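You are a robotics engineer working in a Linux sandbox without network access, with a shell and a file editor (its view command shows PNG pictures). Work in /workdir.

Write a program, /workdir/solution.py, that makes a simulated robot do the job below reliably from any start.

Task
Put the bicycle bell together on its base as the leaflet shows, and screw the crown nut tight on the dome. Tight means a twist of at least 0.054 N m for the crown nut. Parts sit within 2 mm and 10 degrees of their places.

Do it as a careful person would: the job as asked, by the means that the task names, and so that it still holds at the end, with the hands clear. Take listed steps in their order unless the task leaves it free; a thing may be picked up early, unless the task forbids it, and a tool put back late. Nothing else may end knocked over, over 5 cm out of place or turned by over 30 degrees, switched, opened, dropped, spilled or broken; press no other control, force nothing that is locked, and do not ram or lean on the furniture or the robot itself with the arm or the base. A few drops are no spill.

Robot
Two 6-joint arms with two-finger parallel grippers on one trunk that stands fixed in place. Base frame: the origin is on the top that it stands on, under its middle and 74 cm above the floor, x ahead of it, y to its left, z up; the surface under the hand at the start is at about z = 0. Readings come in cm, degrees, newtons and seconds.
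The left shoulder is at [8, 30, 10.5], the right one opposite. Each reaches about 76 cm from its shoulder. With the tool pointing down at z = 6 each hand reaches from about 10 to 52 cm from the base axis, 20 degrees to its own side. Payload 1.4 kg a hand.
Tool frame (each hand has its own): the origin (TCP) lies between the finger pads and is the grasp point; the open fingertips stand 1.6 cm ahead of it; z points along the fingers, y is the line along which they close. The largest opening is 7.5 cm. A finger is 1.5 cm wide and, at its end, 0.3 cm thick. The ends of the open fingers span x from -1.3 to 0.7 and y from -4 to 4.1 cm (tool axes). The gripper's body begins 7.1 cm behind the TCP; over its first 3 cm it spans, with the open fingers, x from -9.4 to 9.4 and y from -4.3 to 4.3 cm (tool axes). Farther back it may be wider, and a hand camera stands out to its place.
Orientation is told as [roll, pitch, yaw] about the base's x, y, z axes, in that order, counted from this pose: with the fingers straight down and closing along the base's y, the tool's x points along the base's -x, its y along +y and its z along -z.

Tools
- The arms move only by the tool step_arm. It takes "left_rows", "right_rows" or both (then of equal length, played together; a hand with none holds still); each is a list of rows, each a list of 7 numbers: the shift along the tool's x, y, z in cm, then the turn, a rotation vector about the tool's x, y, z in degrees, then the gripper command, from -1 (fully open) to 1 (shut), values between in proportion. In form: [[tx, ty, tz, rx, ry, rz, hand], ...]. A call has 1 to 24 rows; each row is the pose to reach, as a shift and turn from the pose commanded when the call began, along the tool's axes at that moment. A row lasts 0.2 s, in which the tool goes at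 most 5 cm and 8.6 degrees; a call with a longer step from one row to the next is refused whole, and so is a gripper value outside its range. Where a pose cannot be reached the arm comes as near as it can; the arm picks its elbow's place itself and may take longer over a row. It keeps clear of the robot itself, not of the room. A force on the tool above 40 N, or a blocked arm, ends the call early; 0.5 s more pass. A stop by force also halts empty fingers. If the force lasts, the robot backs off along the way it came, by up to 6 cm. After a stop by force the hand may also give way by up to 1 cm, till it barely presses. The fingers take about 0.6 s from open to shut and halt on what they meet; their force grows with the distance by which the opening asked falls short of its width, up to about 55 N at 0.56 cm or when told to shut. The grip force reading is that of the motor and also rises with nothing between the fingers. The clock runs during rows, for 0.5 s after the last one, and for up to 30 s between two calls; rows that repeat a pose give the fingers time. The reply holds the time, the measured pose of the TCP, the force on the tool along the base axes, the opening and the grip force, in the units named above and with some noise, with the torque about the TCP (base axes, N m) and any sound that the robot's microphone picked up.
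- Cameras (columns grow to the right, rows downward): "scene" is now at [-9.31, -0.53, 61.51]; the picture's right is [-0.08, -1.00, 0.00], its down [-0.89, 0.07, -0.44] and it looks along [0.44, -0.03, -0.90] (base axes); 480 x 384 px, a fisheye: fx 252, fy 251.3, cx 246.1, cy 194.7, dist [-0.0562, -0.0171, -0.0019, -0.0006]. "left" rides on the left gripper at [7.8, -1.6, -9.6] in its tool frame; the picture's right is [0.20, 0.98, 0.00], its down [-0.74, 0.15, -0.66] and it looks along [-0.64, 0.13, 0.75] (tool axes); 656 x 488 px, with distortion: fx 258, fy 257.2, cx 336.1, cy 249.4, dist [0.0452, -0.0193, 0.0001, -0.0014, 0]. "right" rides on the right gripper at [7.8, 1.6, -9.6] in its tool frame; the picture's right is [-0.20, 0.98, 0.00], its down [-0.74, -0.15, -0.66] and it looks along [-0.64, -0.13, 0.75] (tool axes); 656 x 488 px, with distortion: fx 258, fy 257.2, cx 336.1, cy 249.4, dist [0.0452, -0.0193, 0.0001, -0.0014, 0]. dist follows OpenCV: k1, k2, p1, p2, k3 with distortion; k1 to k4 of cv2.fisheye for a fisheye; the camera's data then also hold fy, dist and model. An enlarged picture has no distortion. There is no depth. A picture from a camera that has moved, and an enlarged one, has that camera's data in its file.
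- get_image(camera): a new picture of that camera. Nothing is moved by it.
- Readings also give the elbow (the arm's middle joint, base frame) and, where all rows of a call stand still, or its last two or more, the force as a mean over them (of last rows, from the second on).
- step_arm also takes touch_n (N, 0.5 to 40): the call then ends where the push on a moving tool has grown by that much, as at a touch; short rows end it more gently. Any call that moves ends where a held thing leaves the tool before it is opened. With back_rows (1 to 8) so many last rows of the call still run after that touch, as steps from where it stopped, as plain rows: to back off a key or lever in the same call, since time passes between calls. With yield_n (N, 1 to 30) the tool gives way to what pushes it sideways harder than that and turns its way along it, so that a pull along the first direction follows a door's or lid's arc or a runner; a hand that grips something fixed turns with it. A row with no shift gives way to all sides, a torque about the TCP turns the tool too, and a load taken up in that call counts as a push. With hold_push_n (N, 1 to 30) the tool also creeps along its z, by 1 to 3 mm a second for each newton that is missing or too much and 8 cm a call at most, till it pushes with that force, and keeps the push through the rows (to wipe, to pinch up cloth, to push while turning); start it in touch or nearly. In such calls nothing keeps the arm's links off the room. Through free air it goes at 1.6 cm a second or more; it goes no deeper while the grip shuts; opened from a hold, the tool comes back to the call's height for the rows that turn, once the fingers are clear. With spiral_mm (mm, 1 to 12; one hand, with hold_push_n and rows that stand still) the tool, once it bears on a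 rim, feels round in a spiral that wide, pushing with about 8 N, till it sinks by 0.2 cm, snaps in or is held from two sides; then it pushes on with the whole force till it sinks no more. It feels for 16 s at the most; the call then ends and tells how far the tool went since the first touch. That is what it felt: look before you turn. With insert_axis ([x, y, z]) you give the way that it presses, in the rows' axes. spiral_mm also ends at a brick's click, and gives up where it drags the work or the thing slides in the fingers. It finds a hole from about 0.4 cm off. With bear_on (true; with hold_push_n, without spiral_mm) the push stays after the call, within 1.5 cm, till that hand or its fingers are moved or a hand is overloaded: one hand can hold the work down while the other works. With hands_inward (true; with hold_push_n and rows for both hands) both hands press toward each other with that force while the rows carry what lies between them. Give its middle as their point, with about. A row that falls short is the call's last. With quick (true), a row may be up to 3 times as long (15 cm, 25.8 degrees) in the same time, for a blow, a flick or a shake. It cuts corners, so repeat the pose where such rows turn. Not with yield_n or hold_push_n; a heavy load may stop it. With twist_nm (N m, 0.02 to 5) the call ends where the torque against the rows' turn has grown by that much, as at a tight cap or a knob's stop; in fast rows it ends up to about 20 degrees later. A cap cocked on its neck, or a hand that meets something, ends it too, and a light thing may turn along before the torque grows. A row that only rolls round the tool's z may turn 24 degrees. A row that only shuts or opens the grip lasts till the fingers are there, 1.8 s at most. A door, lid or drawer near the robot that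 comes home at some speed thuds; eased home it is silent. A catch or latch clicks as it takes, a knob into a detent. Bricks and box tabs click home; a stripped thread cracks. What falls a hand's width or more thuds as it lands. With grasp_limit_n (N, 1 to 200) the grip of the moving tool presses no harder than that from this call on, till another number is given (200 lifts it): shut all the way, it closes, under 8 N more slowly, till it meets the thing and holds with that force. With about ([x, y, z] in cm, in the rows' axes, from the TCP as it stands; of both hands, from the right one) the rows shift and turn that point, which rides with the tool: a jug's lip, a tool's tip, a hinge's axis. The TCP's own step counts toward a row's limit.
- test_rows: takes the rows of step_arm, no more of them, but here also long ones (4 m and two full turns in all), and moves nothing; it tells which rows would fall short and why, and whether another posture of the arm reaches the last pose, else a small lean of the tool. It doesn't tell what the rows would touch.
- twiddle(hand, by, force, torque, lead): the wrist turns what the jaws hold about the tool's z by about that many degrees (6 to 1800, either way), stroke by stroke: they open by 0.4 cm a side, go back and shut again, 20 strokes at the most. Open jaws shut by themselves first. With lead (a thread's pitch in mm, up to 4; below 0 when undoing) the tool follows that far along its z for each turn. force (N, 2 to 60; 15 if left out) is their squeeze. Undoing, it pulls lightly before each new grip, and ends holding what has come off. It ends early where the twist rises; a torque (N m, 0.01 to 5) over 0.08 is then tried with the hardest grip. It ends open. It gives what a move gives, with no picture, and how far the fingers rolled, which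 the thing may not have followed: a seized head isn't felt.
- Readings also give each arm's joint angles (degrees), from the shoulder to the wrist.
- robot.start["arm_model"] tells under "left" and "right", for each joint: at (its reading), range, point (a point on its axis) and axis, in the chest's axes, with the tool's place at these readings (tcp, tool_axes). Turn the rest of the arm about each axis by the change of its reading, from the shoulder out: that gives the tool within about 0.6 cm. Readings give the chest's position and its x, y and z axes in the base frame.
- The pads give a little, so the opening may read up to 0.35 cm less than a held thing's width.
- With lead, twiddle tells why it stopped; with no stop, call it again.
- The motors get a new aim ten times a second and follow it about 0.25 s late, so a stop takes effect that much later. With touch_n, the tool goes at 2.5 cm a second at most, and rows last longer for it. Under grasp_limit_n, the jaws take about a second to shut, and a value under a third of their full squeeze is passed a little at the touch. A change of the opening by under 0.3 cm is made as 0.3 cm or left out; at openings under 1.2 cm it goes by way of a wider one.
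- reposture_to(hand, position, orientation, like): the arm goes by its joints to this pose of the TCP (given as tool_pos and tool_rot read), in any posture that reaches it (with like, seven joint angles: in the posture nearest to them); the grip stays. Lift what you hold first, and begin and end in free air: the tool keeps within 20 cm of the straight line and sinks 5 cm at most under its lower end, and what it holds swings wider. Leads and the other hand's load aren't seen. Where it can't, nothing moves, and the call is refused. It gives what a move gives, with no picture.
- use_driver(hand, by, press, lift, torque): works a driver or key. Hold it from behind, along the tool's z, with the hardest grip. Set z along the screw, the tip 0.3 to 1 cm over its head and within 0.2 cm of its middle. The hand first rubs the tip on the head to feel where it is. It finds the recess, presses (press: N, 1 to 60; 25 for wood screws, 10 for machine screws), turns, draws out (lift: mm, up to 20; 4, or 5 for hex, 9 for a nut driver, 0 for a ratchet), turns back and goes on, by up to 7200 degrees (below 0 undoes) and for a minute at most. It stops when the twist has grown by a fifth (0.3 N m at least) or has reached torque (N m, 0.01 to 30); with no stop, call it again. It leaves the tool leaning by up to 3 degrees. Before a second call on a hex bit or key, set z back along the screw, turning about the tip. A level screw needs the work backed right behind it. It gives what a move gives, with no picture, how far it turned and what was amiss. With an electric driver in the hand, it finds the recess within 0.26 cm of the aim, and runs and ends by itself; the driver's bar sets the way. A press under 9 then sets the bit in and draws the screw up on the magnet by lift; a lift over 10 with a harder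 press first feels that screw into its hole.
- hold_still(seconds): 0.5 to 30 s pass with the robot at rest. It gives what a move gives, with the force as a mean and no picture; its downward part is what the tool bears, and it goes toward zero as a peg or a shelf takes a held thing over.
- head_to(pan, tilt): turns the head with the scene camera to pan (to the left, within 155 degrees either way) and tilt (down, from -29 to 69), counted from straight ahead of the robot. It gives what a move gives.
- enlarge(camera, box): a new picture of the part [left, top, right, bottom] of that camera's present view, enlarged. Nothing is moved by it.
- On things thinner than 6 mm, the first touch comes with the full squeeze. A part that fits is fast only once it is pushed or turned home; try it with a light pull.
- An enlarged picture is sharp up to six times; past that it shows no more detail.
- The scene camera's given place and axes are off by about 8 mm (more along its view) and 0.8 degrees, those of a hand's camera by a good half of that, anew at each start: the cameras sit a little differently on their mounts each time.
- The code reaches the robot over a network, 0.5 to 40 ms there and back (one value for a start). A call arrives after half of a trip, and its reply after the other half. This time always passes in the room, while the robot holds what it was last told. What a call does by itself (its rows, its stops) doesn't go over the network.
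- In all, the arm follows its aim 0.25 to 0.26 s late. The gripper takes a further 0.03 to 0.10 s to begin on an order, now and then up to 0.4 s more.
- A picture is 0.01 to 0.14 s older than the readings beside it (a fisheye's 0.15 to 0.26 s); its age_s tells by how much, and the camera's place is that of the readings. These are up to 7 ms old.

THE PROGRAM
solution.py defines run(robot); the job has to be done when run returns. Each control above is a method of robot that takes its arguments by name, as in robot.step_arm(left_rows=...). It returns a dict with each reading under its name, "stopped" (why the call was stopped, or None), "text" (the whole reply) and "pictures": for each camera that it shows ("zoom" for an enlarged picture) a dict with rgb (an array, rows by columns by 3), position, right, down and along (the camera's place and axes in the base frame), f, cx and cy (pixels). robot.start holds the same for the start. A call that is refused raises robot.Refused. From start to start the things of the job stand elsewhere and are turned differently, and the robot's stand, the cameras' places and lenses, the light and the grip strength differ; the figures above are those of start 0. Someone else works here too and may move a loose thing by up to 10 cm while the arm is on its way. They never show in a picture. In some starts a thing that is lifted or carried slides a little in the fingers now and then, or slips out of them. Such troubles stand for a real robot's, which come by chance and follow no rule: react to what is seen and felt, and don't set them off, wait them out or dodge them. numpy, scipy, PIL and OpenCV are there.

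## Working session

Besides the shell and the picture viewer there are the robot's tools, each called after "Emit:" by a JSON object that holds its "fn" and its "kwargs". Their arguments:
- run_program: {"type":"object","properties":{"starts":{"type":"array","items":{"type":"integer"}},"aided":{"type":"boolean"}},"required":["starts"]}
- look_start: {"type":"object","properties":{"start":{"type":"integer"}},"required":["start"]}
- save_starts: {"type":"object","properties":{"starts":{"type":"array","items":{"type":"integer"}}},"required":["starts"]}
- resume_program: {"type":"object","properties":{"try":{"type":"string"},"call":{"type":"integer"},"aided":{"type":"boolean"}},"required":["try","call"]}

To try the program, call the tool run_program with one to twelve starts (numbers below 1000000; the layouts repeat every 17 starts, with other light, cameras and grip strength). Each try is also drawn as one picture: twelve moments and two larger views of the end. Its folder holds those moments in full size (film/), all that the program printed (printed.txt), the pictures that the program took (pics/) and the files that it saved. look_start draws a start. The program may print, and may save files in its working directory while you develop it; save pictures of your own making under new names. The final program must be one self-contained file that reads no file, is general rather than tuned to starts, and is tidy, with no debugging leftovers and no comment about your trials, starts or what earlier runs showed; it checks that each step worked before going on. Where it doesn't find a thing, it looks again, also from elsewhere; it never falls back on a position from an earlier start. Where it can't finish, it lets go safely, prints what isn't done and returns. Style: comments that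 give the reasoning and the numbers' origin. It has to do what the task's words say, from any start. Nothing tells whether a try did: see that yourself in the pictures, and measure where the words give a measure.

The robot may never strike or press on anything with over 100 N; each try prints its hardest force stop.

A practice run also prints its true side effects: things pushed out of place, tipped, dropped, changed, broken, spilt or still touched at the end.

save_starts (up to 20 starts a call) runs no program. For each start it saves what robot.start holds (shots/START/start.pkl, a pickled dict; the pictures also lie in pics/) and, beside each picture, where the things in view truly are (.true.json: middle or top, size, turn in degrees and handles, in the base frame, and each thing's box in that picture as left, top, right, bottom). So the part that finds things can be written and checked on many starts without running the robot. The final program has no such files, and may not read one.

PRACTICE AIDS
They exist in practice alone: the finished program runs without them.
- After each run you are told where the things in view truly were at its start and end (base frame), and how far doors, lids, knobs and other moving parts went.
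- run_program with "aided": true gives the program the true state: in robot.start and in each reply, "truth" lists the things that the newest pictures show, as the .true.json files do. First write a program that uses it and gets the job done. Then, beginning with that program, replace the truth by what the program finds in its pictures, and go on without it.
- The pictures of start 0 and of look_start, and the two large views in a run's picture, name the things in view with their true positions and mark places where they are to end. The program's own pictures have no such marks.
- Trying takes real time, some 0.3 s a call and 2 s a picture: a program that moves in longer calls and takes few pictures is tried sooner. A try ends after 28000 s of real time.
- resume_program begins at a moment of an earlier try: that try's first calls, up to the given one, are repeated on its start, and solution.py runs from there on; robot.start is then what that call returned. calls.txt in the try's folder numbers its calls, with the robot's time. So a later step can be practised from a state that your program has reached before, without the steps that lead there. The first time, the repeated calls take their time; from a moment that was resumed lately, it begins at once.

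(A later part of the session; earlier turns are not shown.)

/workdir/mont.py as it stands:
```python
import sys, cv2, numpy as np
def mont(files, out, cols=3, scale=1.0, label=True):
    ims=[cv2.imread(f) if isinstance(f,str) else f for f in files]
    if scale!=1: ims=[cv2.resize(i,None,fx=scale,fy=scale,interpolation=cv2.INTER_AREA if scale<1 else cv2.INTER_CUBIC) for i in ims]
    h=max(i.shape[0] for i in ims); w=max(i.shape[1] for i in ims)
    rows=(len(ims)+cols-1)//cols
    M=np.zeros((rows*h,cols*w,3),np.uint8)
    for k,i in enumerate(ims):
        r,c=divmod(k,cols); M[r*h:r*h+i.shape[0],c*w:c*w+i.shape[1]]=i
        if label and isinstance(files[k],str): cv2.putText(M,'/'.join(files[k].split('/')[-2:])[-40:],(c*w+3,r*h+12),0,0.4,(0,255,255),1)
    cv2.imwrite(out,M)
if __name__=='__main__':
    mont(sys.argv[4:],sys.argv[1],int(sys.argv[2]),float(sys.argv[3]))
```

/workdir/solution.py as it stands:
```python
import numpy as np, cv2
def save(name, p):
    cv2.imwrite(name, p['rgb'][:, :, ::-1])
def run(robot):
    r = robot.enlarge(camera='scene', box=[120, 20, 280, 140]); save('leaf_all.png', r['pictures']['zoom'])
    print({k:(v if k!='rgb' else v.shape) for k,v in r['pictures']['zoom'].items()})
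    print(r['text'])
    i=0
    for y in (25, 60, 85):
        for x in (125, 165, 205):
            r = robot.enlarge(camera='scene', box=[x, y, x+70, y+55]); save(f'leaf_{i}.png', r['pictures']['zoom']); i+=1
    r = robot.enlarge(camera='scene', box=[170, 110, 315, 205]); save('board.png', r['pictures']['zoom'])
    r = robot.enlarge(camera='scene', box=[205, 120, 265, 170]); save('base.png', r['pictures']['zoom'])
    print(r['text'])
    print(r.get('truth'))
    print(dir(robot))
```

View /workdir/pics/m.png

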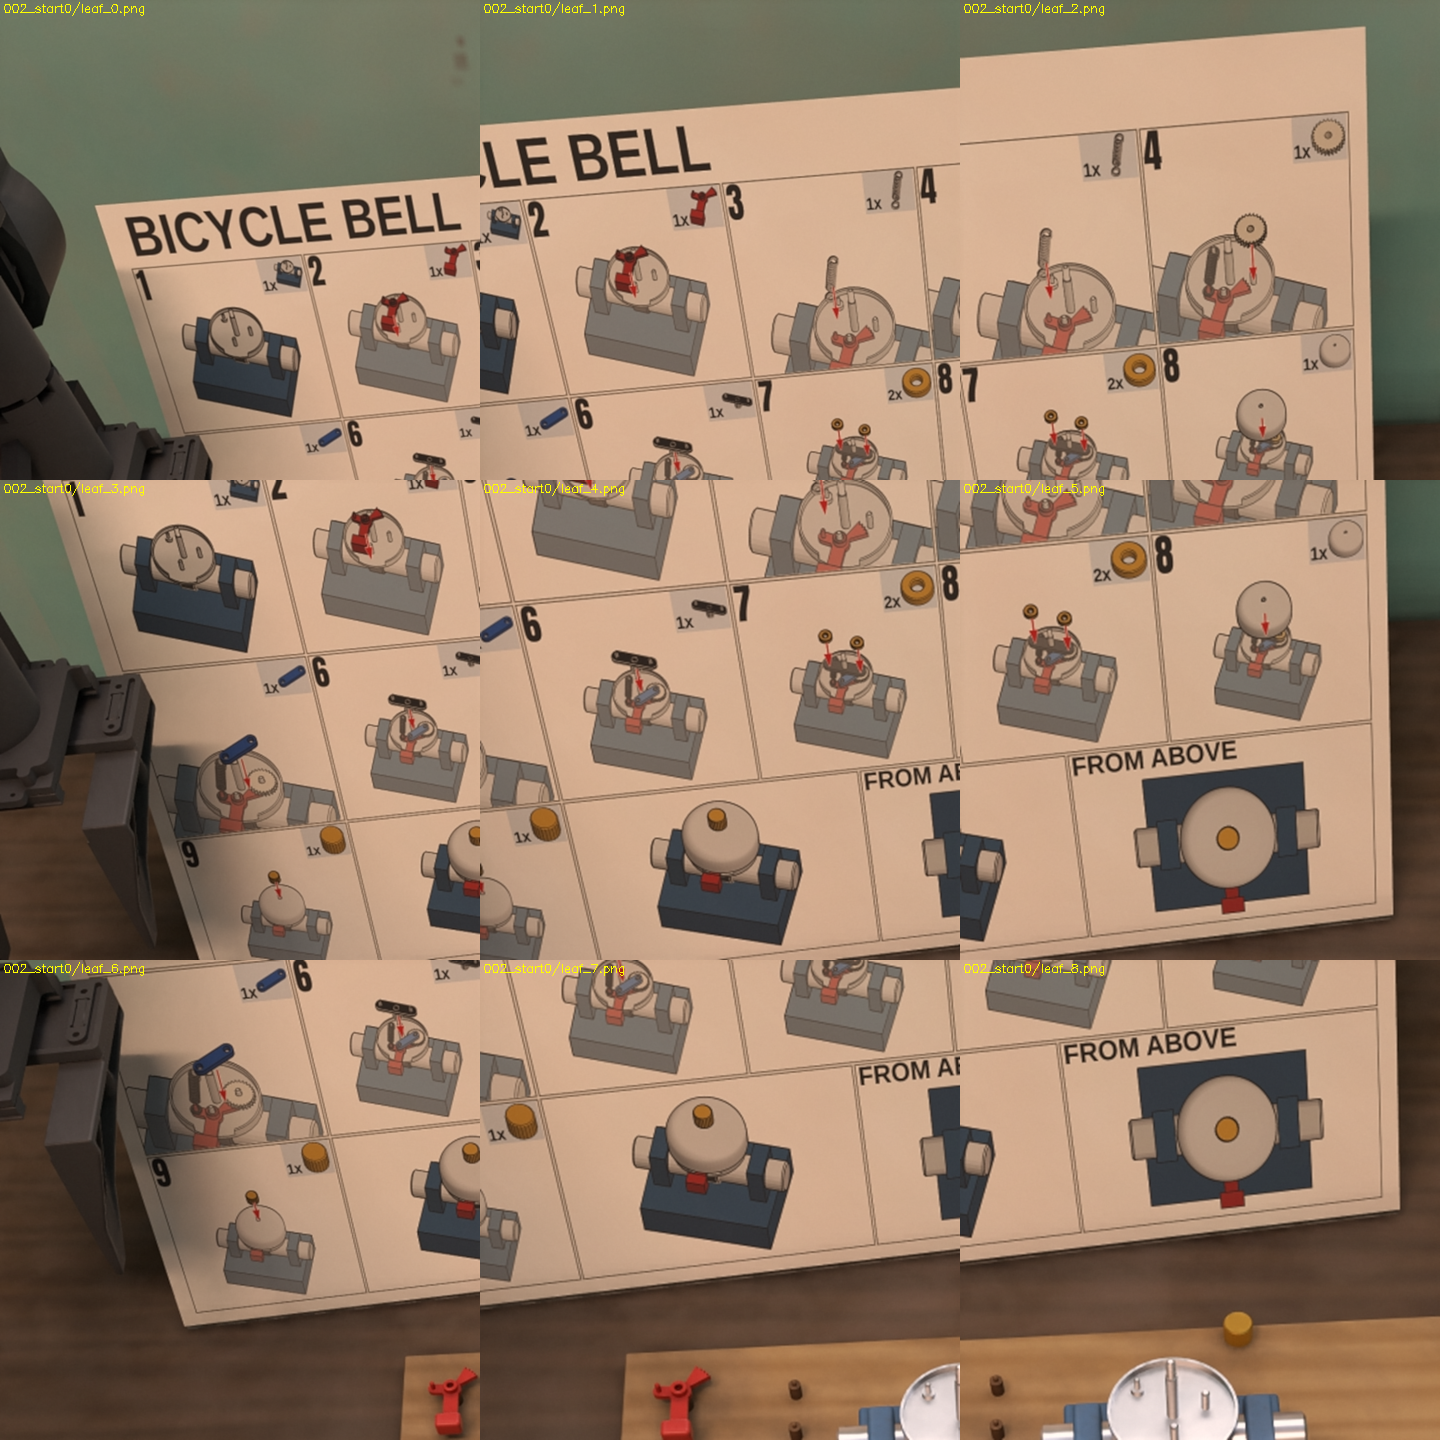

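View /workdir/pics/m2.png

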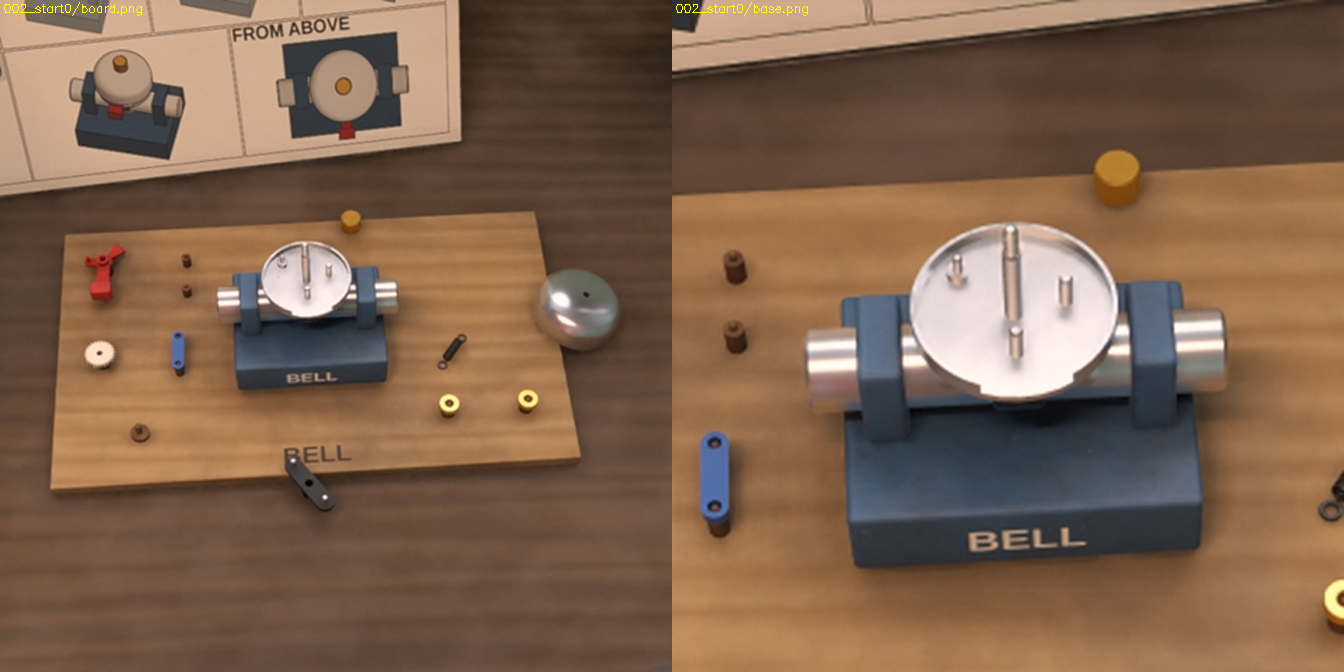

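```bash
cd /workdir; python3 - <<'EOF'
import json
for s in range(17):
    t=json.load(open(f'shots/{s}/pics/000_scene.true.json'))['things']
    print('start',s)
    for x in t: print('   ',x['name'],x['centre'],x['size'],x['yaw'],x['tilt'],x['foot_top_z'])
EOF
python3 mont.py pics/m.png 4 1 shots/{0,1,2,3,4,5,6,7,8,9,10,11,12,13,14,15}/pics/000_scene.png
```

```text
start 0
    thumb lever [38.7, 11.5, 2.2] [2.7, 4.6, 1.0] -90.0 0 [1.7, 2.7]
    rotor arm [22.1, -1.4, 1.0] [4.3, 1.1, 1.9] -146.0 0 [0.0, 1.9]
    bell dome [34.1, -20.1, 1.7] [5.8, 5.8, 2.2] -92.0 12 [0.0, 3.3]
    crown nut [42.3, -5.4, 1.4] [1.4, 1.4, 1.0] 138.0 0 [0.9, 1.9]
    bell leaflet [57.9, 7.7, 13.3] [42.0, 19.3, 26.5] -85.0 0 [0.0, 26.5]
    bell base [33.0, -2.0, 5.7] [11.2, 7.6, 9.5] -90.0 0 [0.9, 10.4]
    bell board [33.0, -2.0, 1.0] [33.0, 20.0, 2.0] -90.0 0 [0.0, 2.0]
start 1
    lever spring [35.7, -12.1, 1.2] [3.2, 0.7, 0.6] 63.0 0 [0.9, 1.5]
    rotor arm [14.1, -6.1, 1.0] [4.3, 1.1, 1.9] 70.0 0 [0.0, 1.9]
    bell dome [33.1, -24.3, 1.8] [5.8, 5.8, 2.2] -106.0 15 [-0.2, 3.8]
    bell leaflet [54.3, -9.0, 13.3] [42.0, 19.3, 26.5] -81.0 0 [0.0, 26.5]
    bell base [28.0, -7.0, 5.7] [11.2, 7.6, 9.5] -90.0 0 [0.9, 10.4]
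    bell board [28.0, -7.0, 1.0] [33.0, 20.0, 2.0] -90.0 0 [0.0, 2.0]
    inner tube box [39.0, 70.0, -4.8] [6.0, 4.5, 12.0] -97.0 0 [-10.8, 1.2]
start 2
    thumb lever [38.7, 6.5, 2.2] [2.7, 4.6, 1.0] -90.0 0 [1.7, 2.7]
    lever spring [42.2, 14.9, 0.3] [3.2, 0.7, 0.6] 38.0 0 [0.0, 0.6]
    rotor arm [20.5, -11.0, 1.0] [4.3, 1.1, 1.9] -133.0 0 [0.0, 1.9]
    bell dome [36.4, -18.5, 2.0] [5.8, 5.8, 2.2] -56.0 0 [0.9, 3.1]
    crown nut [32.1, -26.5, 0.5] [1.4, 1.4, 1.0] -144.0 0 [0.0, 1.0]
    bell base [33.0, -7.0, 5.6] [11.2, 7.6, 9.5] -90.0 0 [0.9, 10.4]
    bell board [33.0, -7.0, 1.0] [33.0, 20.0, 2.0] -90.0 0 [0.0, 2.0]
    bell leaflet [56.7, -4.8, 13.3] [42.0, 19.3, 26.5] -93.0 0 [0.0, 26.5]
    inner tube box [44.0, 70.0, -4.8] [6.0, 4.5, 12.0] -97.0 0 [-10.8, 1.2]
start 3
    thumb lever [33.7, 11.5, 2.2] [2.7, 4.6, 1.0] -90.0 0 [1.7, 2.7]
    rotor arm [15.6, -2.8, 1.0] [4.3, 1.1, 1.9] 74.0 0 [0.0, 1.9]
    bell dome [28.8, -22.9, 1.1] [5.8, 5.8, 2.2] -7.0 0 [0.0, 2.2]
    crown nut [35.3, 19.1, 0.5] [1.4, 1.4, 1.0] -52.0 0 [0.0, 1.0]
    bell leaflet [52.4, 10.3, 13.3] [42.0, 19.3, 26.5] -93.0 0 [0.0, 26.5]
    bell base [28.0, -2.0, 5.7] [11.2, 7.6, 9.5] -90.0 0 [0.9, 10.4]
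    bell board [28.0, -2.0, 1.0] [33.0, 20.0, 2.0] -90.0 0 [0.0, 2.0]
start 4
    thumb lever [38.7, 11.5, 2.2] [2.7, 4.6, 1.0] -90.0 0 [1.7, 2.7]
    lever spring [41.7, 17.0, 0.3] [3.2, 0.7, 0.6] -139.0 0 [0.0, 0.6]
    rotor arm [17.6, -3.7, 1.0] [4.3, 1.1, 1.9] 156.0 0 [0.0, 1.9]
    bell dome [41.3, -0.4, 2.0] [5.8, 5.8, 2.2] 96.0 0 [0.9, 3.1]
    crown nut [40.9, -14.5, 1.4] [1.4, 1.4, 1.0] 45.0 0 [0.9, 1.9]
    bell leaflet [59.0, -8.7, 13.3] [42.0, 19.3, 26.5] -92.0 0 [0.0, 26.5]
    bell base [33.0, -2.0, 5.6] [11.2, 7.6, 9.5] -90.0 0 [0.9, 10.4]
    bell board [33.0, -2.0, 1.0] [33.0, 20.0, 2.0] -90.0 0 [0.0, 2.0]
start 5
    rotor arm [22.0, -7.1, 1.0] [4.3, 1.1, 1.9] -135.0 0 [0.0, 1.9]
    bell dome [31.0, -31.9, 1.1] [5.8, 5.8, 2.2] 55.0 0 [0.0, 2.2]
    crown nut [36.1, 8.6, 0.5] [1.4, 1.4, 1.0] -165.0 0 [0.0, 1.0]
    bell base [33.0, -12.0, 5.7] [11.2, 7.6, 9.5] -90.0 0 [0.9, 10.4]
    bell board [33.0, -12.0, 1.0] [33.0, 20.0, 2.0] -90.0 0 [0.0, 2.0]
    bell leaflet [58.8, -5.1, 13.3] [42.0, 19.3, 26.5] -95.0 0 [0.0, 26.5]
    inner tube box [44.0, 65.0, -4.8] [6.0, 4.5, 12.0] -97.0 0 [-10.8, 1.2]
start 6
    lever spring [40.6, -11.7, 1.2] [3.2, 0.7, 0.6] -45.0 0 [0.9, 1.5]
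    rotor arm [23.4, -1.7, 1.9] [4.3, 1.1, 1.9] 142.0 0 [0.9, 2.8]
    bell dome [41.6, -35.0, 1.1] [5.8, 5.8, 2.2] -8.0 0 [0.0, 2.2]
    crown nut [31.3, -34.3, 0.5] [1.4, 1.4, 1.0] 170.0 0 [0.0, 1.0]
    bell base [33.0, -12.0, 5.7] [11.2, 7.6, 9.5] -90.0 0 [0.9, 10.4]
    bell board [33.0, -12.0, 1.0] [33.0, 20.0, 2.0] -90.0 0 [0.0, 2.0]
    bell leaflet [57.9, -6.8, 13.3] [42.0, 19.3, 26.5] -85.0 0 [0.0, 26.5]
    inner tube box [44.0, 65.0, -4.8] [6.0, 4.5, 12.0] -97.0 0 [-10.8, 1.2]
start 7
    thumb lever [38.7, 21.5, 2.2] [2.7, 4.6, 1.0] -90.0 0 [1.7, 2.7]
    lever spring [35.2, 30.9, 0.3] [3.2, 0.7, 0.6] 67.0 0 [0.0, 0.6]
    rotor arm [18.1, 16.3, 1.0] [4.3, 1.1, 1.9] -119.0 0 [0.0, 1.9]
    bell dome [34.0, -10.2, 1.7] [5.8, 5.8, 2.2] -136.0 12 [-0.2, 3.5]
    crown nut [40.5, 12.0, 1.4] [1.4, 1.4, 1.0] 30.0 0 [0.9, 1.9]
    bell leaflet [57.6, 13.5, 13.3] [42.0, 19.3, 26.5] -90.0 0 [0.0, 26.5]
    bell base [33.0, 8.0, 5.7] [11.2, 7.6, 9.5] -90.0 0 [0.9, 10.4]
    bell board [33.0, 8.0, 1.0] [33.0, 20.0, 2.0] -90.0 0 [0.0, 2.0]
start 8
    thumb lever [28.7, 1.5, 2.2] [2.7, 4.6, 1.0] -90.0 0 [1.7, 2.7]
    double gear [22.0, 1.5, 1.8] [1.8, 1.8, 0.6] -90.0 0 [1.5, 2.1]
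    rotor arm [16.4, -12.9, 1.9] [4.3, 1.1, 1.9] -117.0 0 [0.9, 2.8]
    bell dome [23.8, -30.5, 1.6] [5.8, 5.8, 2.2] 77.0 11 [-0.1, 3.3]
    bell base [23.0, -12.0, 5.7] [11.2, 7.6, 9.5] -90.0 0 [0.9, 10.4]
    bell board [23.0, -12.0, 1.0] [33.0, 20.0, 2.0] -90.0 0 [0.0, 2.0]
    bell leaflet [48.2, -2.2, 13.3] [42.0, 19.3, 26.5] -93.0 0 [0.0, 26.5]
    inner tube box [34.0, 65.0, -4.8] [6.0, 4.5, 12.0] -97.0 0 [-10.8, 1.2]
start 9
    thumb lever [33.7, 6.5, 2.2] [2.7, 4.6, 1.0] -90.0 0 [1.7, 2.7]
    lever spring [38.8, 7.7, 0.3] [3.2, 0.7, 0.6] 74.0 0 [0.0, 0.6]
    rotor arm [20.7, -10.2, 1.9] [4.3, 1.1, 1.9] -64.0 0 [0.9, 2.8]
    bell dome [29.2, -17.8, 2.0] [5.8, 5.8, 2.2] 12.0 0 [0.9, 3.1]
    crown nut [36.3, -29.8, 0.5] [1.4, 1.4, 1.0] -20.0 0 [0.0, 1.0]
    bell leaflet [52.8, -11.4, 13.3] [42.0, 19.3, 26.5] -87.0 0 [0.0, 26.5]
    bell base [28.0, -7.0, 5.7] [11.2, 7.6, 9.5] -90.0 0 [0.9, 10.4]
    bell board [28.0, -7.0, 1.0] [33.0, 20.0, 2.0] -90.0 0 [0.0, 2.0]
    inner tube box [39.0, 70.0, -4.8] [6.0, 4.5, 12.0] -97.0 0 [-10.8, 1.2]
start 10
    thumb lever [33.7, 6.5, 2.2] [2.7, 4.6, 1.0] -90.0 0 [1.7, 2.7]
    lever spring [38.8, -17.6, 0.9] [3.2, 0.7, 0.6] 148.0 25 [0.0, 1.8]
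    rotor arm [14.6, 4.5, 1.0] [4.3, 1.1, 1.9] 157.0 0 [0.0, 1.9]
    bell dome [31.8, -29.8, 1.1] [5.8, 5.8, 2.2] -12.0 0 [0.0, 2.2]
    bell leaflet [51.8, -12.6, 13.3] [42.0, 19.3, 26.5] -93.0 0 [0.0, 26.5]
    bell base [28.0, -7.0, 5.7] [11.2, 7.6, 9.5] -90.0 0 [0.9, 10.4]
    bell board [28.0, -7.0, 1.0] [33.0, 20.0, 2.0] -90.0 0 [0.0, 2.0]
    inner tube box [39.0, 70.0, -4.8] [6.0, 4.5, 12.0] -97.0 0 [-10.8, 1.2]
start 11
    thumb lever [38.7, 16.5, 2.2] [2.7, 4.6, 1.0] -90.0 0 [1.7, 2.7]
    lever spring [36.8, -14.9, 0.8] [3.2, 0.7, 0.6] 104.0 18 [0.0, 1.6]
    rotor arm [19.2, 5.6, 1.0] [4.3, 1.1, 1.9] -121.0 0 [0.0, 1.9]
    bell dome [38.5, -8.5, 2.0] [5.8, 5.8, 2.2] -90.0 0 [0.9, 3.1]
    crown nut [32.2, 24.9, 0.5] [1.4, 1.4, 1.0] 154.0 0 [0.0, 1.0]
    bell base [33.0, 3.0, 5.7] [11.2, 7.6, 9.5] -90.0 0 [0.9, 10.4]
    bell board [33.0, 3.0, 1.0] [33.0, 20.0, 2.0] -90.0 0 [0.0, 2.0]
    bell leaflet [58.4, -0.1, 13.3] [42.0, 19.3, 26.5] -79.0 0 [0.0, 26.5]
start 12
    thumb lever [38.7, 11.5, 2.2] [2.7, 4.6, 1.0] -90.0 0 [1.7, 2.7]
    lever spring [41.8, -13.4, 1.2] [3.2, 0.7, 0.6] -153.0 0 [0.9, 1.5]
    rotor arm [25.0, 3.6, 1.9] [4.3, 1.1, 1.9] -158.0 0 [0.9, 2.8]
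    bell dome [31.6, -23.5, 1.1] [5.8, 5.8, 2.2] 118.0 0 [0.0, 2.2]
    crown nut [42.9, -8.2, 1.4] [1.4, 1.4, 1.0] -7.0 0 [0.9, 1.9]
    bell leaflet [57.0, -9.3, 13.3] [42.0, 19.3, 26.5] -89.0 0 [0.0, 26.5]
    bell base [33.0, -2.0, 5.7] [11.2, 7.6, 9.5] -90.0 0 [0.9, 10.4]
    bell board [33.0, -2.0, 1.0] [33.0, 20.0, 2.0] -90.0 0 [0.0, 2.0]
start 13
    thumb lever [38.7, 11.5, 2.2] [2.7, 4.6, 1.0] -90.0 0 [1.7, 2.7]
    lever spring [31.8, 17.2, 0.3] [3.2, 0.7, 0.6] 1.0 0 [0.0, 0.6]
    double gear [32.0, 11.5, 1.8] [1.8, 1.8, 0.6] -90.0 0 [1.5, 2.1]
    rotor arm [20.2, -1.7, 1.0] [4.3, 1.1, 1.9] 3.0 0 [0.0, 1.9]
    bell dome [32.9, -13.0, 2.0] [5.8, 5.8, 2.2] 65.0 0 [0.9, 3.1]
    crown nut [44.0, 8.2, 0.7] [1.4, 1.4, 1.0] 91.0 90 [-0.1, 1.5]
    bell leaflet [58.1, -8.0, 13.3] [42.0, 19.3, 26.5] -88.0 0 [0.0, 26.5]
    bell base [33.0, -2.0, 5.7] [11.2, 7.6, 9.5] -90.0 0 [0.9, 10.4]
    bell board [33.0, -2.0, 1.0] [33.0, 20.0, 2.0] -90.0 0 [0.0, 2.0]
start 14
    thumb lever [38.7, 21.5, 2.2] [2.7, 4.6, 1.0] -90.0 0 [1.7, 2.7]
    lever spring [37.0, -10.4, 0.3] [3.2, 0.7, 0.6] 68.0 0 [0.0, 0.6]
    double gear [32.0, 21.5, 1.8] [1.8, 1.8, 0.6] -90.0 0 [1.5, 2.1]
    rotor arm [18.9, 3.2, 1.0] [4.3, 1.1, 1.9] 62.0 0 [0.0, 1.9]
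    bell dome [41.5, 8.6, 2.0] [5.8, 5.8, 2.2] -95.0 0 [0.9, 3.1]
    bell base [33.0, 8.0, 5.6] [11.2, 7.6, 9.5] -90.0 0 [0.9, 10.4]
    bell board [33.0, 8.0, 1.0] [33.0, 20.0, 2.0] -90.0 0 [0.0, 2.0]
    bell leaflet [59.1, 3.9, 13.3] [42.0, 19.3, 26.5] -82.0 0 [0.0, 26.5]
start 15
    thumb lever [38.7, 21.5, 2.2] [2.7, 4.6, 1.0] -90.0 0 [1.7, 2.7]
    lever spring [38.1, 29.7, 0.3] [3.2, 0.7, 0.6] 142.0 0 [0.0, 0.6]
    double gear [32.0, 21.5, 1.8] [1.8, 1.8, 0.6] -90.0 0 [1.5, 2.1]
    keeper link [32.0, 16.5, 1.9] [2.9, 0.8, 0.3] 0.0 0 [1.7, 2.0]
    rotor arm [19.6, 19.8, 1.0] [4.3, 1.1, 1.9] 62.0 0 [0.0, 1.9]
    bell dome [38.1, -13.5, 1.1] [5.8, 5.8, 2.2] 87.0 0 [0.0, 2.2]
    bell base [33.0, 8.0, 5.7] [11.2, 7.6, 9.5] -90.0 0 [0.9, 10.4]
    bell board [33.0, 8.0, 1.0] [33.0, 20.0, 2.0] -90.0 0 [0.0, 2.0]
    bell leaflet [57.8, 0.9, 13.3] [42.0, 19.3, 26.5] -90.0 0 [0.0, 26.5]
start 16
    thumb lever [28.7, 16.5, 2.2] [2.7, 4.6, 1.0] -90.0 0 [1.7, 2.7]
    rotor arm [6.8, -4.6, 1.0] [4.3, 1.1, 1.9] -90.0 0 [0.0, 1.9]
    bell dome [28.0, -20.0, 1.1] [5.8, 5.8, 2.2] -133.0 0 [0.0, 2.2]
    crown nut [32.0, -8.6, 1.4] [1.4, 1.4, 1.0] -66.0 0 [0.9, 1.9]
    bell leaflet [45.0, -3.0, 13.3] [42.0, 19.3, 26.5] -91.0 0 [0.0, 26.5]
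    bell base [23.0, 3.0, 5.7] [11.2, 7.6, 9.5] -90.0 0 [0.9, 10.4]
    bell board [23.0, 3.0, 1.0] [33.0, 20.0, 2.0] -90.0 0 [0.0, 2.0]
```

View /workdir/pics/m.png

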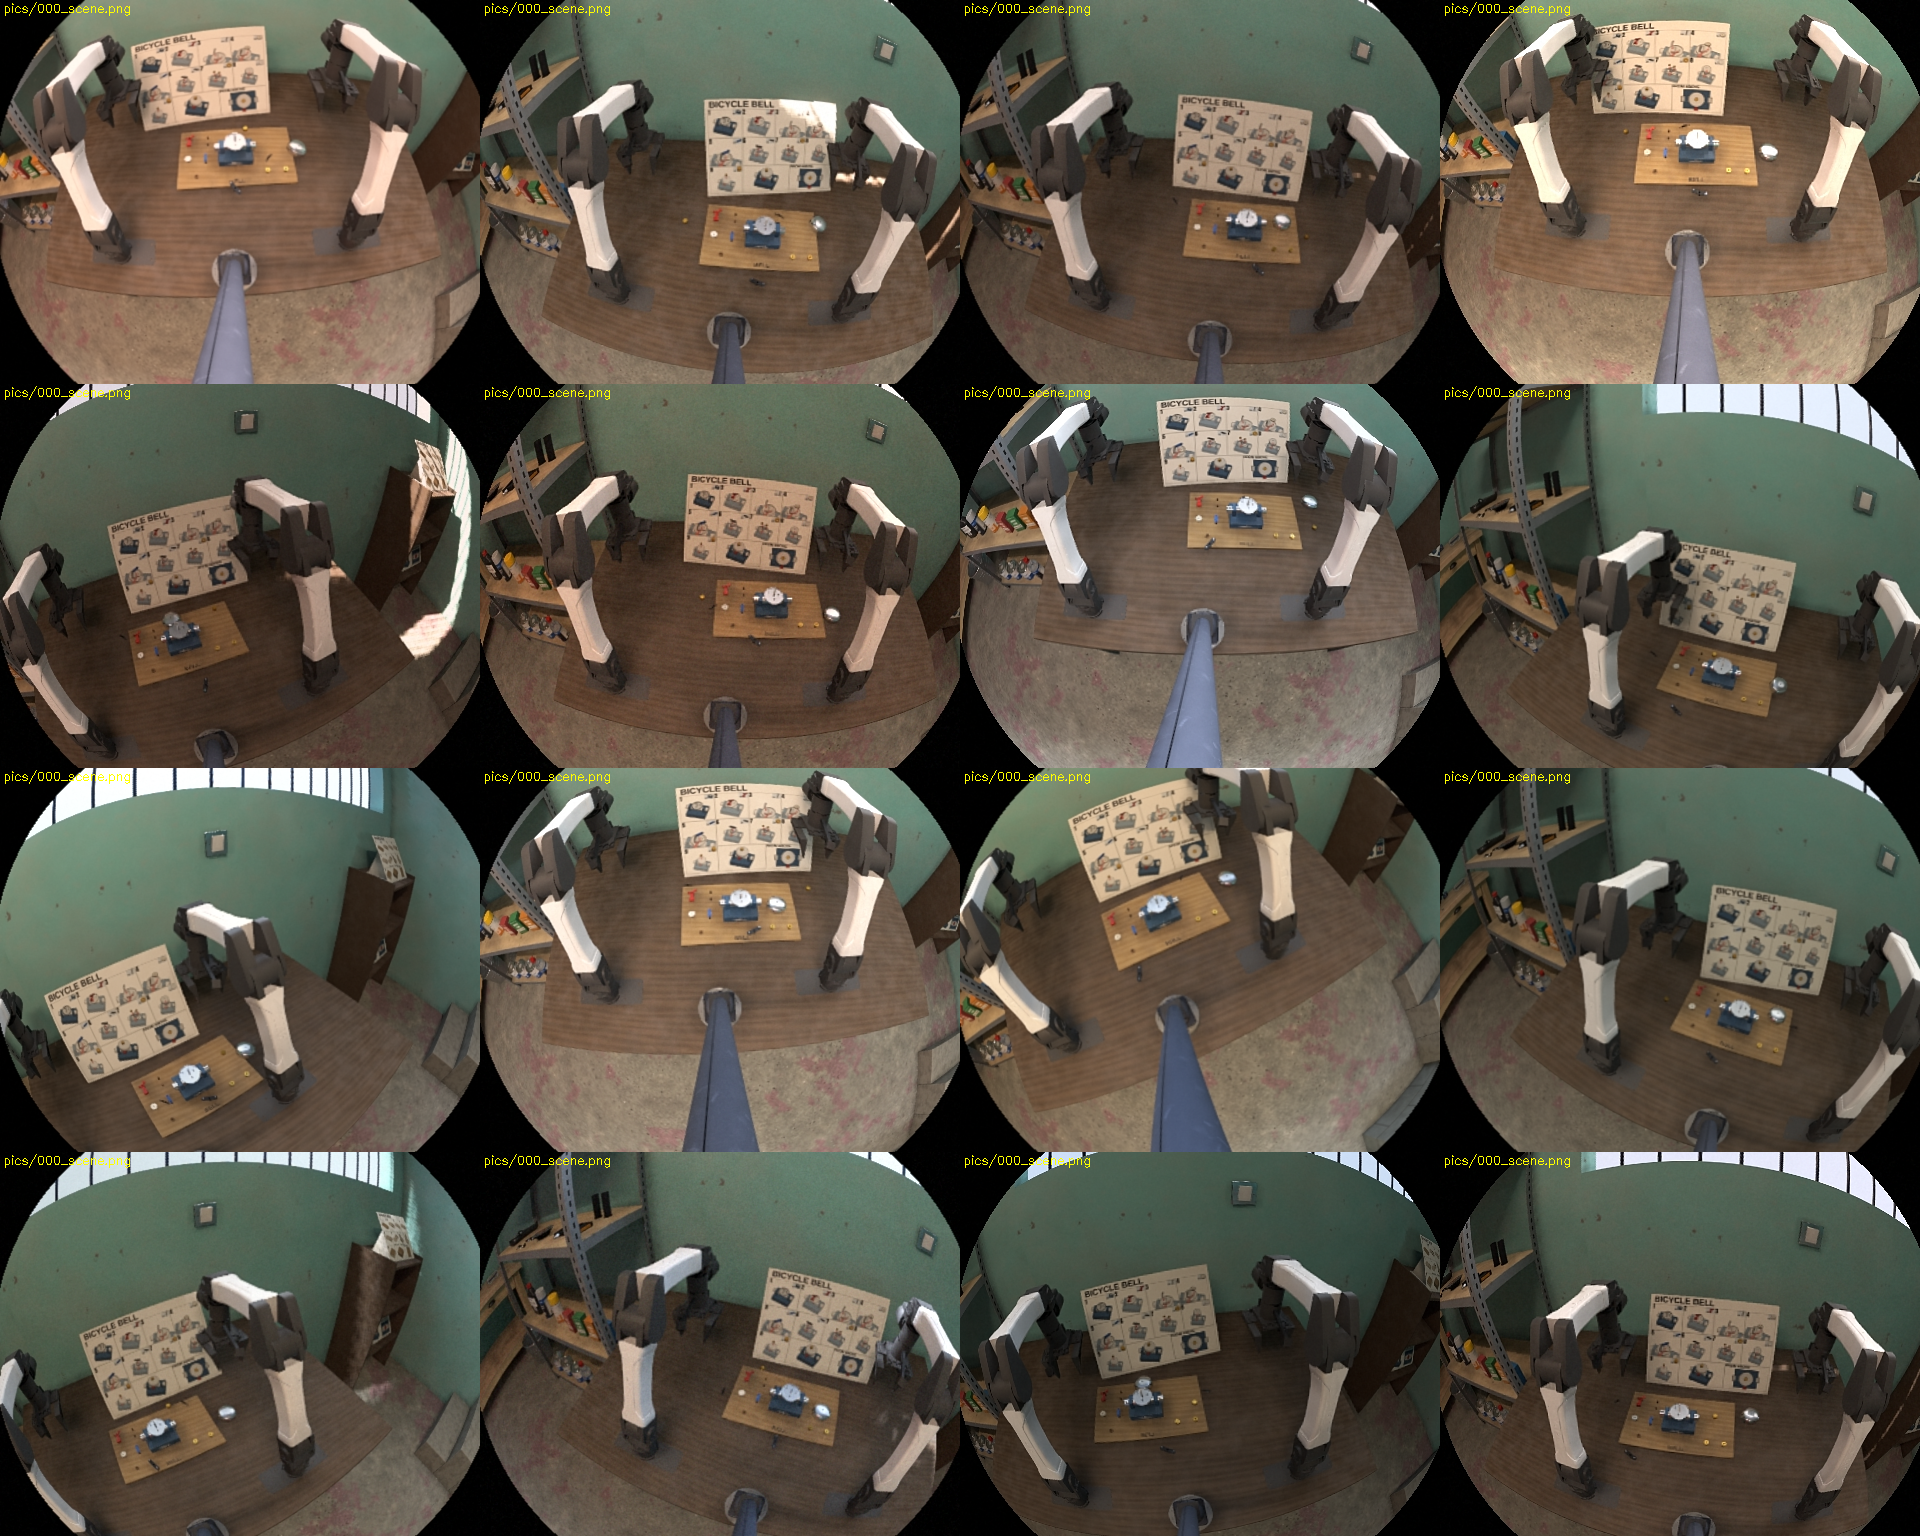

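```bash
mkdir -p /workdir/dev; cd /workdir; cat > dev/lib0.py <<'EOF'
import numpy as np, cv2, pickle
from scipy.spatial.transform import Rotation as Rot
R0 = np.diag([-1., 1., -1.])
def rpy(r, p, y): return Rot.from_euler('xyz', [r, p, y], degrees=True).as_matrix() @ R0
def to_rpy(R): return Rot.from_matrix(R @ R0.T).as_euler('xyz', degrees=True)
def rotvec(R): return Rot.from_matrix(R).as_rotvec(degrees=True)
def rotmat(v): return Rot.from_rotvec(v, degrees=True).as_matrix()
LOG=[]
def save(name, p):
    cv2.imwrite(name+'.png', p['rgb'][:, :, ::-1])
    pickle.dump({k:v for k,v in p.items() if k!='rgb'}, open(name+'.pkl','wb'))
def project(pic, P):
    d = np.atleast_2d(P) - pic['position']
    X = np.stack([d @ pic['right'], d @ pic['down'], d @ pic['along']], -1)
    K = np.array([[pic['f'],0,pic['cx']],[0,pic.get('fy',pic['f']),pic['cy']],[0,0,1.]])
    if pic.get('model')=='fisheye':
        return cv2.fisheye.projectPoints(X[None].astype(float), np.zeros(3), np.zeros(3), K, np.array(pic['dist'],float))[0][0]
    return cv2.projectPoints(X.astype(float), np.zeros(3), np.zeros(3), K, np.array(pic.get('dist',np.zeros(5)),float))[0][:,0]
class Arm:
    def __init__(s, robot, side):
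        s.robot, s.side = robot, side
        s.read(robot.start); s.cp, s.cR = s.p.copy(), s.R.copy(); s.g = -1.
        pic = robot.start['pictures'].get(side)
        s.pic0=pic
        if pic is not None:
            s.cam_p = s.R.T @ (pic['position']-s.p); s.cam_R = s.R.T @ np.stack([pic['right'],pic['down'],pic['along']],1)
    def read(s, r):
        s.r = r; s.p = np.array(r[s.side+'_tool_pos']); s.R = rpy(*r[s.side+'_tool_rot'])
        s.F = np.array(r[s.side+'_ft_force']); s.w = r[s.side+'_gripper_width']
    def rows(s, poses, **kw):
        rows = [list(s.cR.T @ (p - s.cp)) + list(rotvec(s.cR.T @ R)) + [g] for p, R, g in poses]
        r = s.robot.step_arm(**{s.side+'_rows': [[float(x) for x in q] for q in rows]}, **kw)
        s.read(r); s.cp, s.cR, s.g = poses[-1]
        if r['stopped']: print('STOPPED', r['stopped'])
        return r
    def go(s, p, R=None, g=None, v=3., w=8., hold=0, **kw):
        p = np.array(p, float); R = s.cR if R is None else R; g = s.g if g is None else g
        rv = rotvec(s.cR.T @ R)
        n = int(max(1, np.ceil(np.linalg.norm(p-s.cp)/v), np.ceil(np.linalg.norm(rv)/w)))
        poses = [(s.cp+(p-s.cp)*(i+1)/n, s.cR @ rotmat(rv*(i+1)/n), g) for i in range(n)] + [(p,R,g)]*hold
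        for i in range(0, len(poses), 24): r = s.rows(poses[i:i+24], **kw)
        return r
    def cam(s):
        C = s.R @ s.cam_R
        return dict(s.pic0, position=s.p + s.R @ s.cam_p, right=C[:,0], down=C[:,1], along=C[:,2])
    def zoom(s, P, half, name):
        c = s.cam(); u = project(c, P)[0]; h = half
        box = [int(max(0,u[0]-h)), int(max(0,u[1]-h)), int(min(655,u[0]+h)), int(min(487,u[1]+h))]
        r = s.robot.enlarge(camera=s.side, box=box); save(name, r['pictures']['zoom']); return r
    def show(s, t=''):
        print(t, s.side, 't', s.r['time_s'], 'p', s.p, 'err', np.round(s.p-s.cp,2), 'rerr', np.round(rotvec(s.R@s.cR.T),1), 'F', s.F, 'w', s.w)
EOF
cat > dev/e1.py <<'EOF'
def run(robot):
    import time
    A = Arm(robot,'right'); L = Arm(robot,'left')
    t=time.time()
    r=A.go(A.cp, hold=2); A.show('still'); print(r['text'], r['pictures'].keys(), time.time()-t)
    B = np.array([33,-2,8.])
    A.go([36,-25,20]); A.show()
    k=0
    for yaw in (0, 45, 90, -30):
        t=time.time()
        A.go([33,-2,14.5], rpy(0,0,yaw), hold=2); A.show(f'yaw{yaw}'); print(time.time()-t)
        save(f'full{k}', robot.get_image(camera='right')['pictures']['right']); print(time.time()-t)
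        A.zoom(B, 70, f'z{k}'); k+=1;  print(time.time()-t)
    # camera straight over the base
    A.go([33,-2,20], rpy(0,0,0))
    A.go([30,-2,16], rpy(0,35,0), hold=2); A.show('pitch')
    save(f'full{k}', robot.get_image(camera='right')['pictures']['right'])
    A.zoom(B, 70, f'z{k}'); k+=1
    print(A.r['text'])
EOF
cat dev/lib0.py dev/e1.py > solution.py
```

```text
(no output)
```

Emit:
{"fn": "run_program", "kwargs": {"starts": [0], "aided": true}}

```text
start 0: the program ran to its end; ended at 16 s after 18 calls; force stops 0; side effects: none; picture: runs/003_start0/film.png
truly, at the start (base frame, cm): thumb lever middle [38.7, 11.5, 2.2], turned -90.0 degrees; rotor arm middle [22.1, -1.4, 1.0], turned -146.0 degrees; bell dome middle [34.1, -20.1, 1.7], turned -92.0 degrees; crown nut middle [42.3, -5.4, 1.4], turned 138.0 degrees; bell leaflet middle [57.9, 7.7, 13.3], turned -85.0 degrees; bell base middle [33.0, -2.0, 5.7], turned -90.0 degrees; bell board middle [33.0, -2.0, 1.0], turned -90.0 degrees
truly, at the end (base frame, cm): thumb lever middle [38.7, 11.5, 2.2], turned -90.0 degrees; lever spring middle [31.4, -11.3, 1.2], turned -36.0 degrees; double gear middle [32.0, 11.5, 1.8], turned -90.0 degrees; keeper link middle [32.0, 6.5, 1.9], turned 0.0 degrees; rotor arm middle [22.1, -1.4, 1.0], turned -146.0 degrees; striker ring middle [26.8, -10.5, 1.9], turned -90.0 degrees; striker ring middle [26.8, -15.5, 1.9], turned -90.0 degrees; bell dome middle [34.1, -20.1, 1.7], turned -92.0 degrees; crown nut middle [42.3, -5.4, 1.4], turned 138.0 degrees; bell base middle [33.0, -2.0, 5.7], turned -90.0 degrees; bell board middle [33.0, -2.0, 1.0], turned -90.0 degrees; bell leaflet middle [57.9, 7.7, 13.3], turned -85.0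 degrees
, -0.01, 0.03]
left_gripper_width: 7.5
left_grasp_force: 0.1
left_joint angles: [0.2, 24.9, 0.0, 72.7, 82.3, 89.8, 0.3]
left_elbow: [19.09, 29.88, 34.51]
right_tool_pos: [39.84, -29.78, 13.09]
right_tool_rot: [0.2, -0.2, -0.1]
right_ft_force: [-0.8, 0.0, -0.2]
right_mean force: [-0.3, 0.05, -0.24]
right_ft_torque: [0.0, 0.0, -0.01]
right_gripper_width: 7.5
right_grasp_force: 0.1
right_joint angles: [0.2, 24.9, 0.0, 72.8, 82.2, 89.8, 0.4]
right_elbow: [19.1, -29.91, 34.5]
right joints allow a turn about the tool's z of: [120.0, -120.0]
chest position: [-0.02, 0.0, 10.5]
chest axes: [[1.0, 0.0, 0.0], [0.0, 1.0, 0.0], [0.0, 0.0, 1.0]]
head pan, tilt: [-4.5, 63.6] dict_keys([]) 0.8538289070129395
 right t 2.3 p [ 37.86 -27.47  16.28] err [ 1.86 -2.47 -3.72] rerr [ 0.1 -0.4  0.3] F [-0.6  0.5 -1.6] w 7.5
yaw0 right t 4.8 p [35.02 -4.52 10.84] err [ 2.02 -2.52 -3.66] rerr [ 0.2 -0.5  0.2] F [-2.2 -1.1 -0.9] w 7.5
1.6660375595092773
3.4120559692382812
4.345876455307007
yaw45 right t 7.0 p [35.04 -4.39 10.8 ] err [ 2.04 -2.39 -3.7 ] rerr [-0.1 -0.4 -0.2] F [ 0.8  0.6 -0.3] w 7.5
1.925142526626587
3.7353718280792236
4.536528587341309
yaw90 right t 9.2 p [35.02 -4.49 10.81] err [ 2.02 -2.49 -3.69] rerr [-0.  -0.2 -0.3] F [-1.  -0.3  0. ] w 7.5
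1.5943644046783447
3.0822482109069824
3.961921215057373
yaw-30 right t 13.3 p [34.95 -4.4  10.68] err [ 1.95 -2.4  -3.82] rerr [-0.1 -0.3  0.2] F [1.  1.9 0.4] w 7.5
3.2250747680664062
4.955838918685913
6.127938985824585
pitch right t 15.5 p [34.68 -4.58 13.78] err [ 4.68 -2.58 -2.22] rerr [ -2.9 -34.5 -11.2] F [0.4 0.6 1.6] w 7.5
time_s: 15.5
left_tool_pos: [39.82, 29.79, 13.11]
left_tool_rot: [-0.2, -0.1, 0.0]
left_ft_force: [-0.4, 0.4, -0.4]
left_ft_torque: [0.0, -0.03, 0.0]
left_gripper_width: 7.5
left_grasp_force: 0.0
left_joint angles: [0.2, 24.9, 0.0, 72.7, 82.3, 89.8, 0.3]
left_elbow: [19.09, 29.88, 34.51]
right_tool_pos: [34.68, -4.58, 13.78]
right_tool_rot: [0.6, 0.4, -11.4]
right_ft_force: [0.4, 0.6, 1.6]
right_ft_torque: [-0.02, 0.0, -0.02]
right_gripper_width: 7.5
right_grasp_force: 0.0
right_joint angles: [36.4, 32.9, 0.0, 59.2, 87.7, 89.3, 47.7]
right_elbow: [19.19, -20.3, 32.71]
right hand out of reach, approached as far as the arm can: row 1 (row 1: joint 4 at its end (1 is at the shoulder); short by 0.6 cm and 6.0 degrees)
right joints allow a turn about the tool's z of: [70.0, 0.0]
chest position: [-0.02, 0.0, 10.5]
chest axes: [[1.0, 0.0, 0.0], [0.0, 1.0, 0.0], [0.0, 0.0, 1.0]]
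head pan, tilt: [-4.5, 63.6]
```

```bash
cd /workdir; python3 mont.py pics/m.png 3 1 runs/003_start0/z[0-4].png; python3 mont.py pics/m2.png 2 1 runs/003_start0/full[0-3].png
```

```text
(no output)
```

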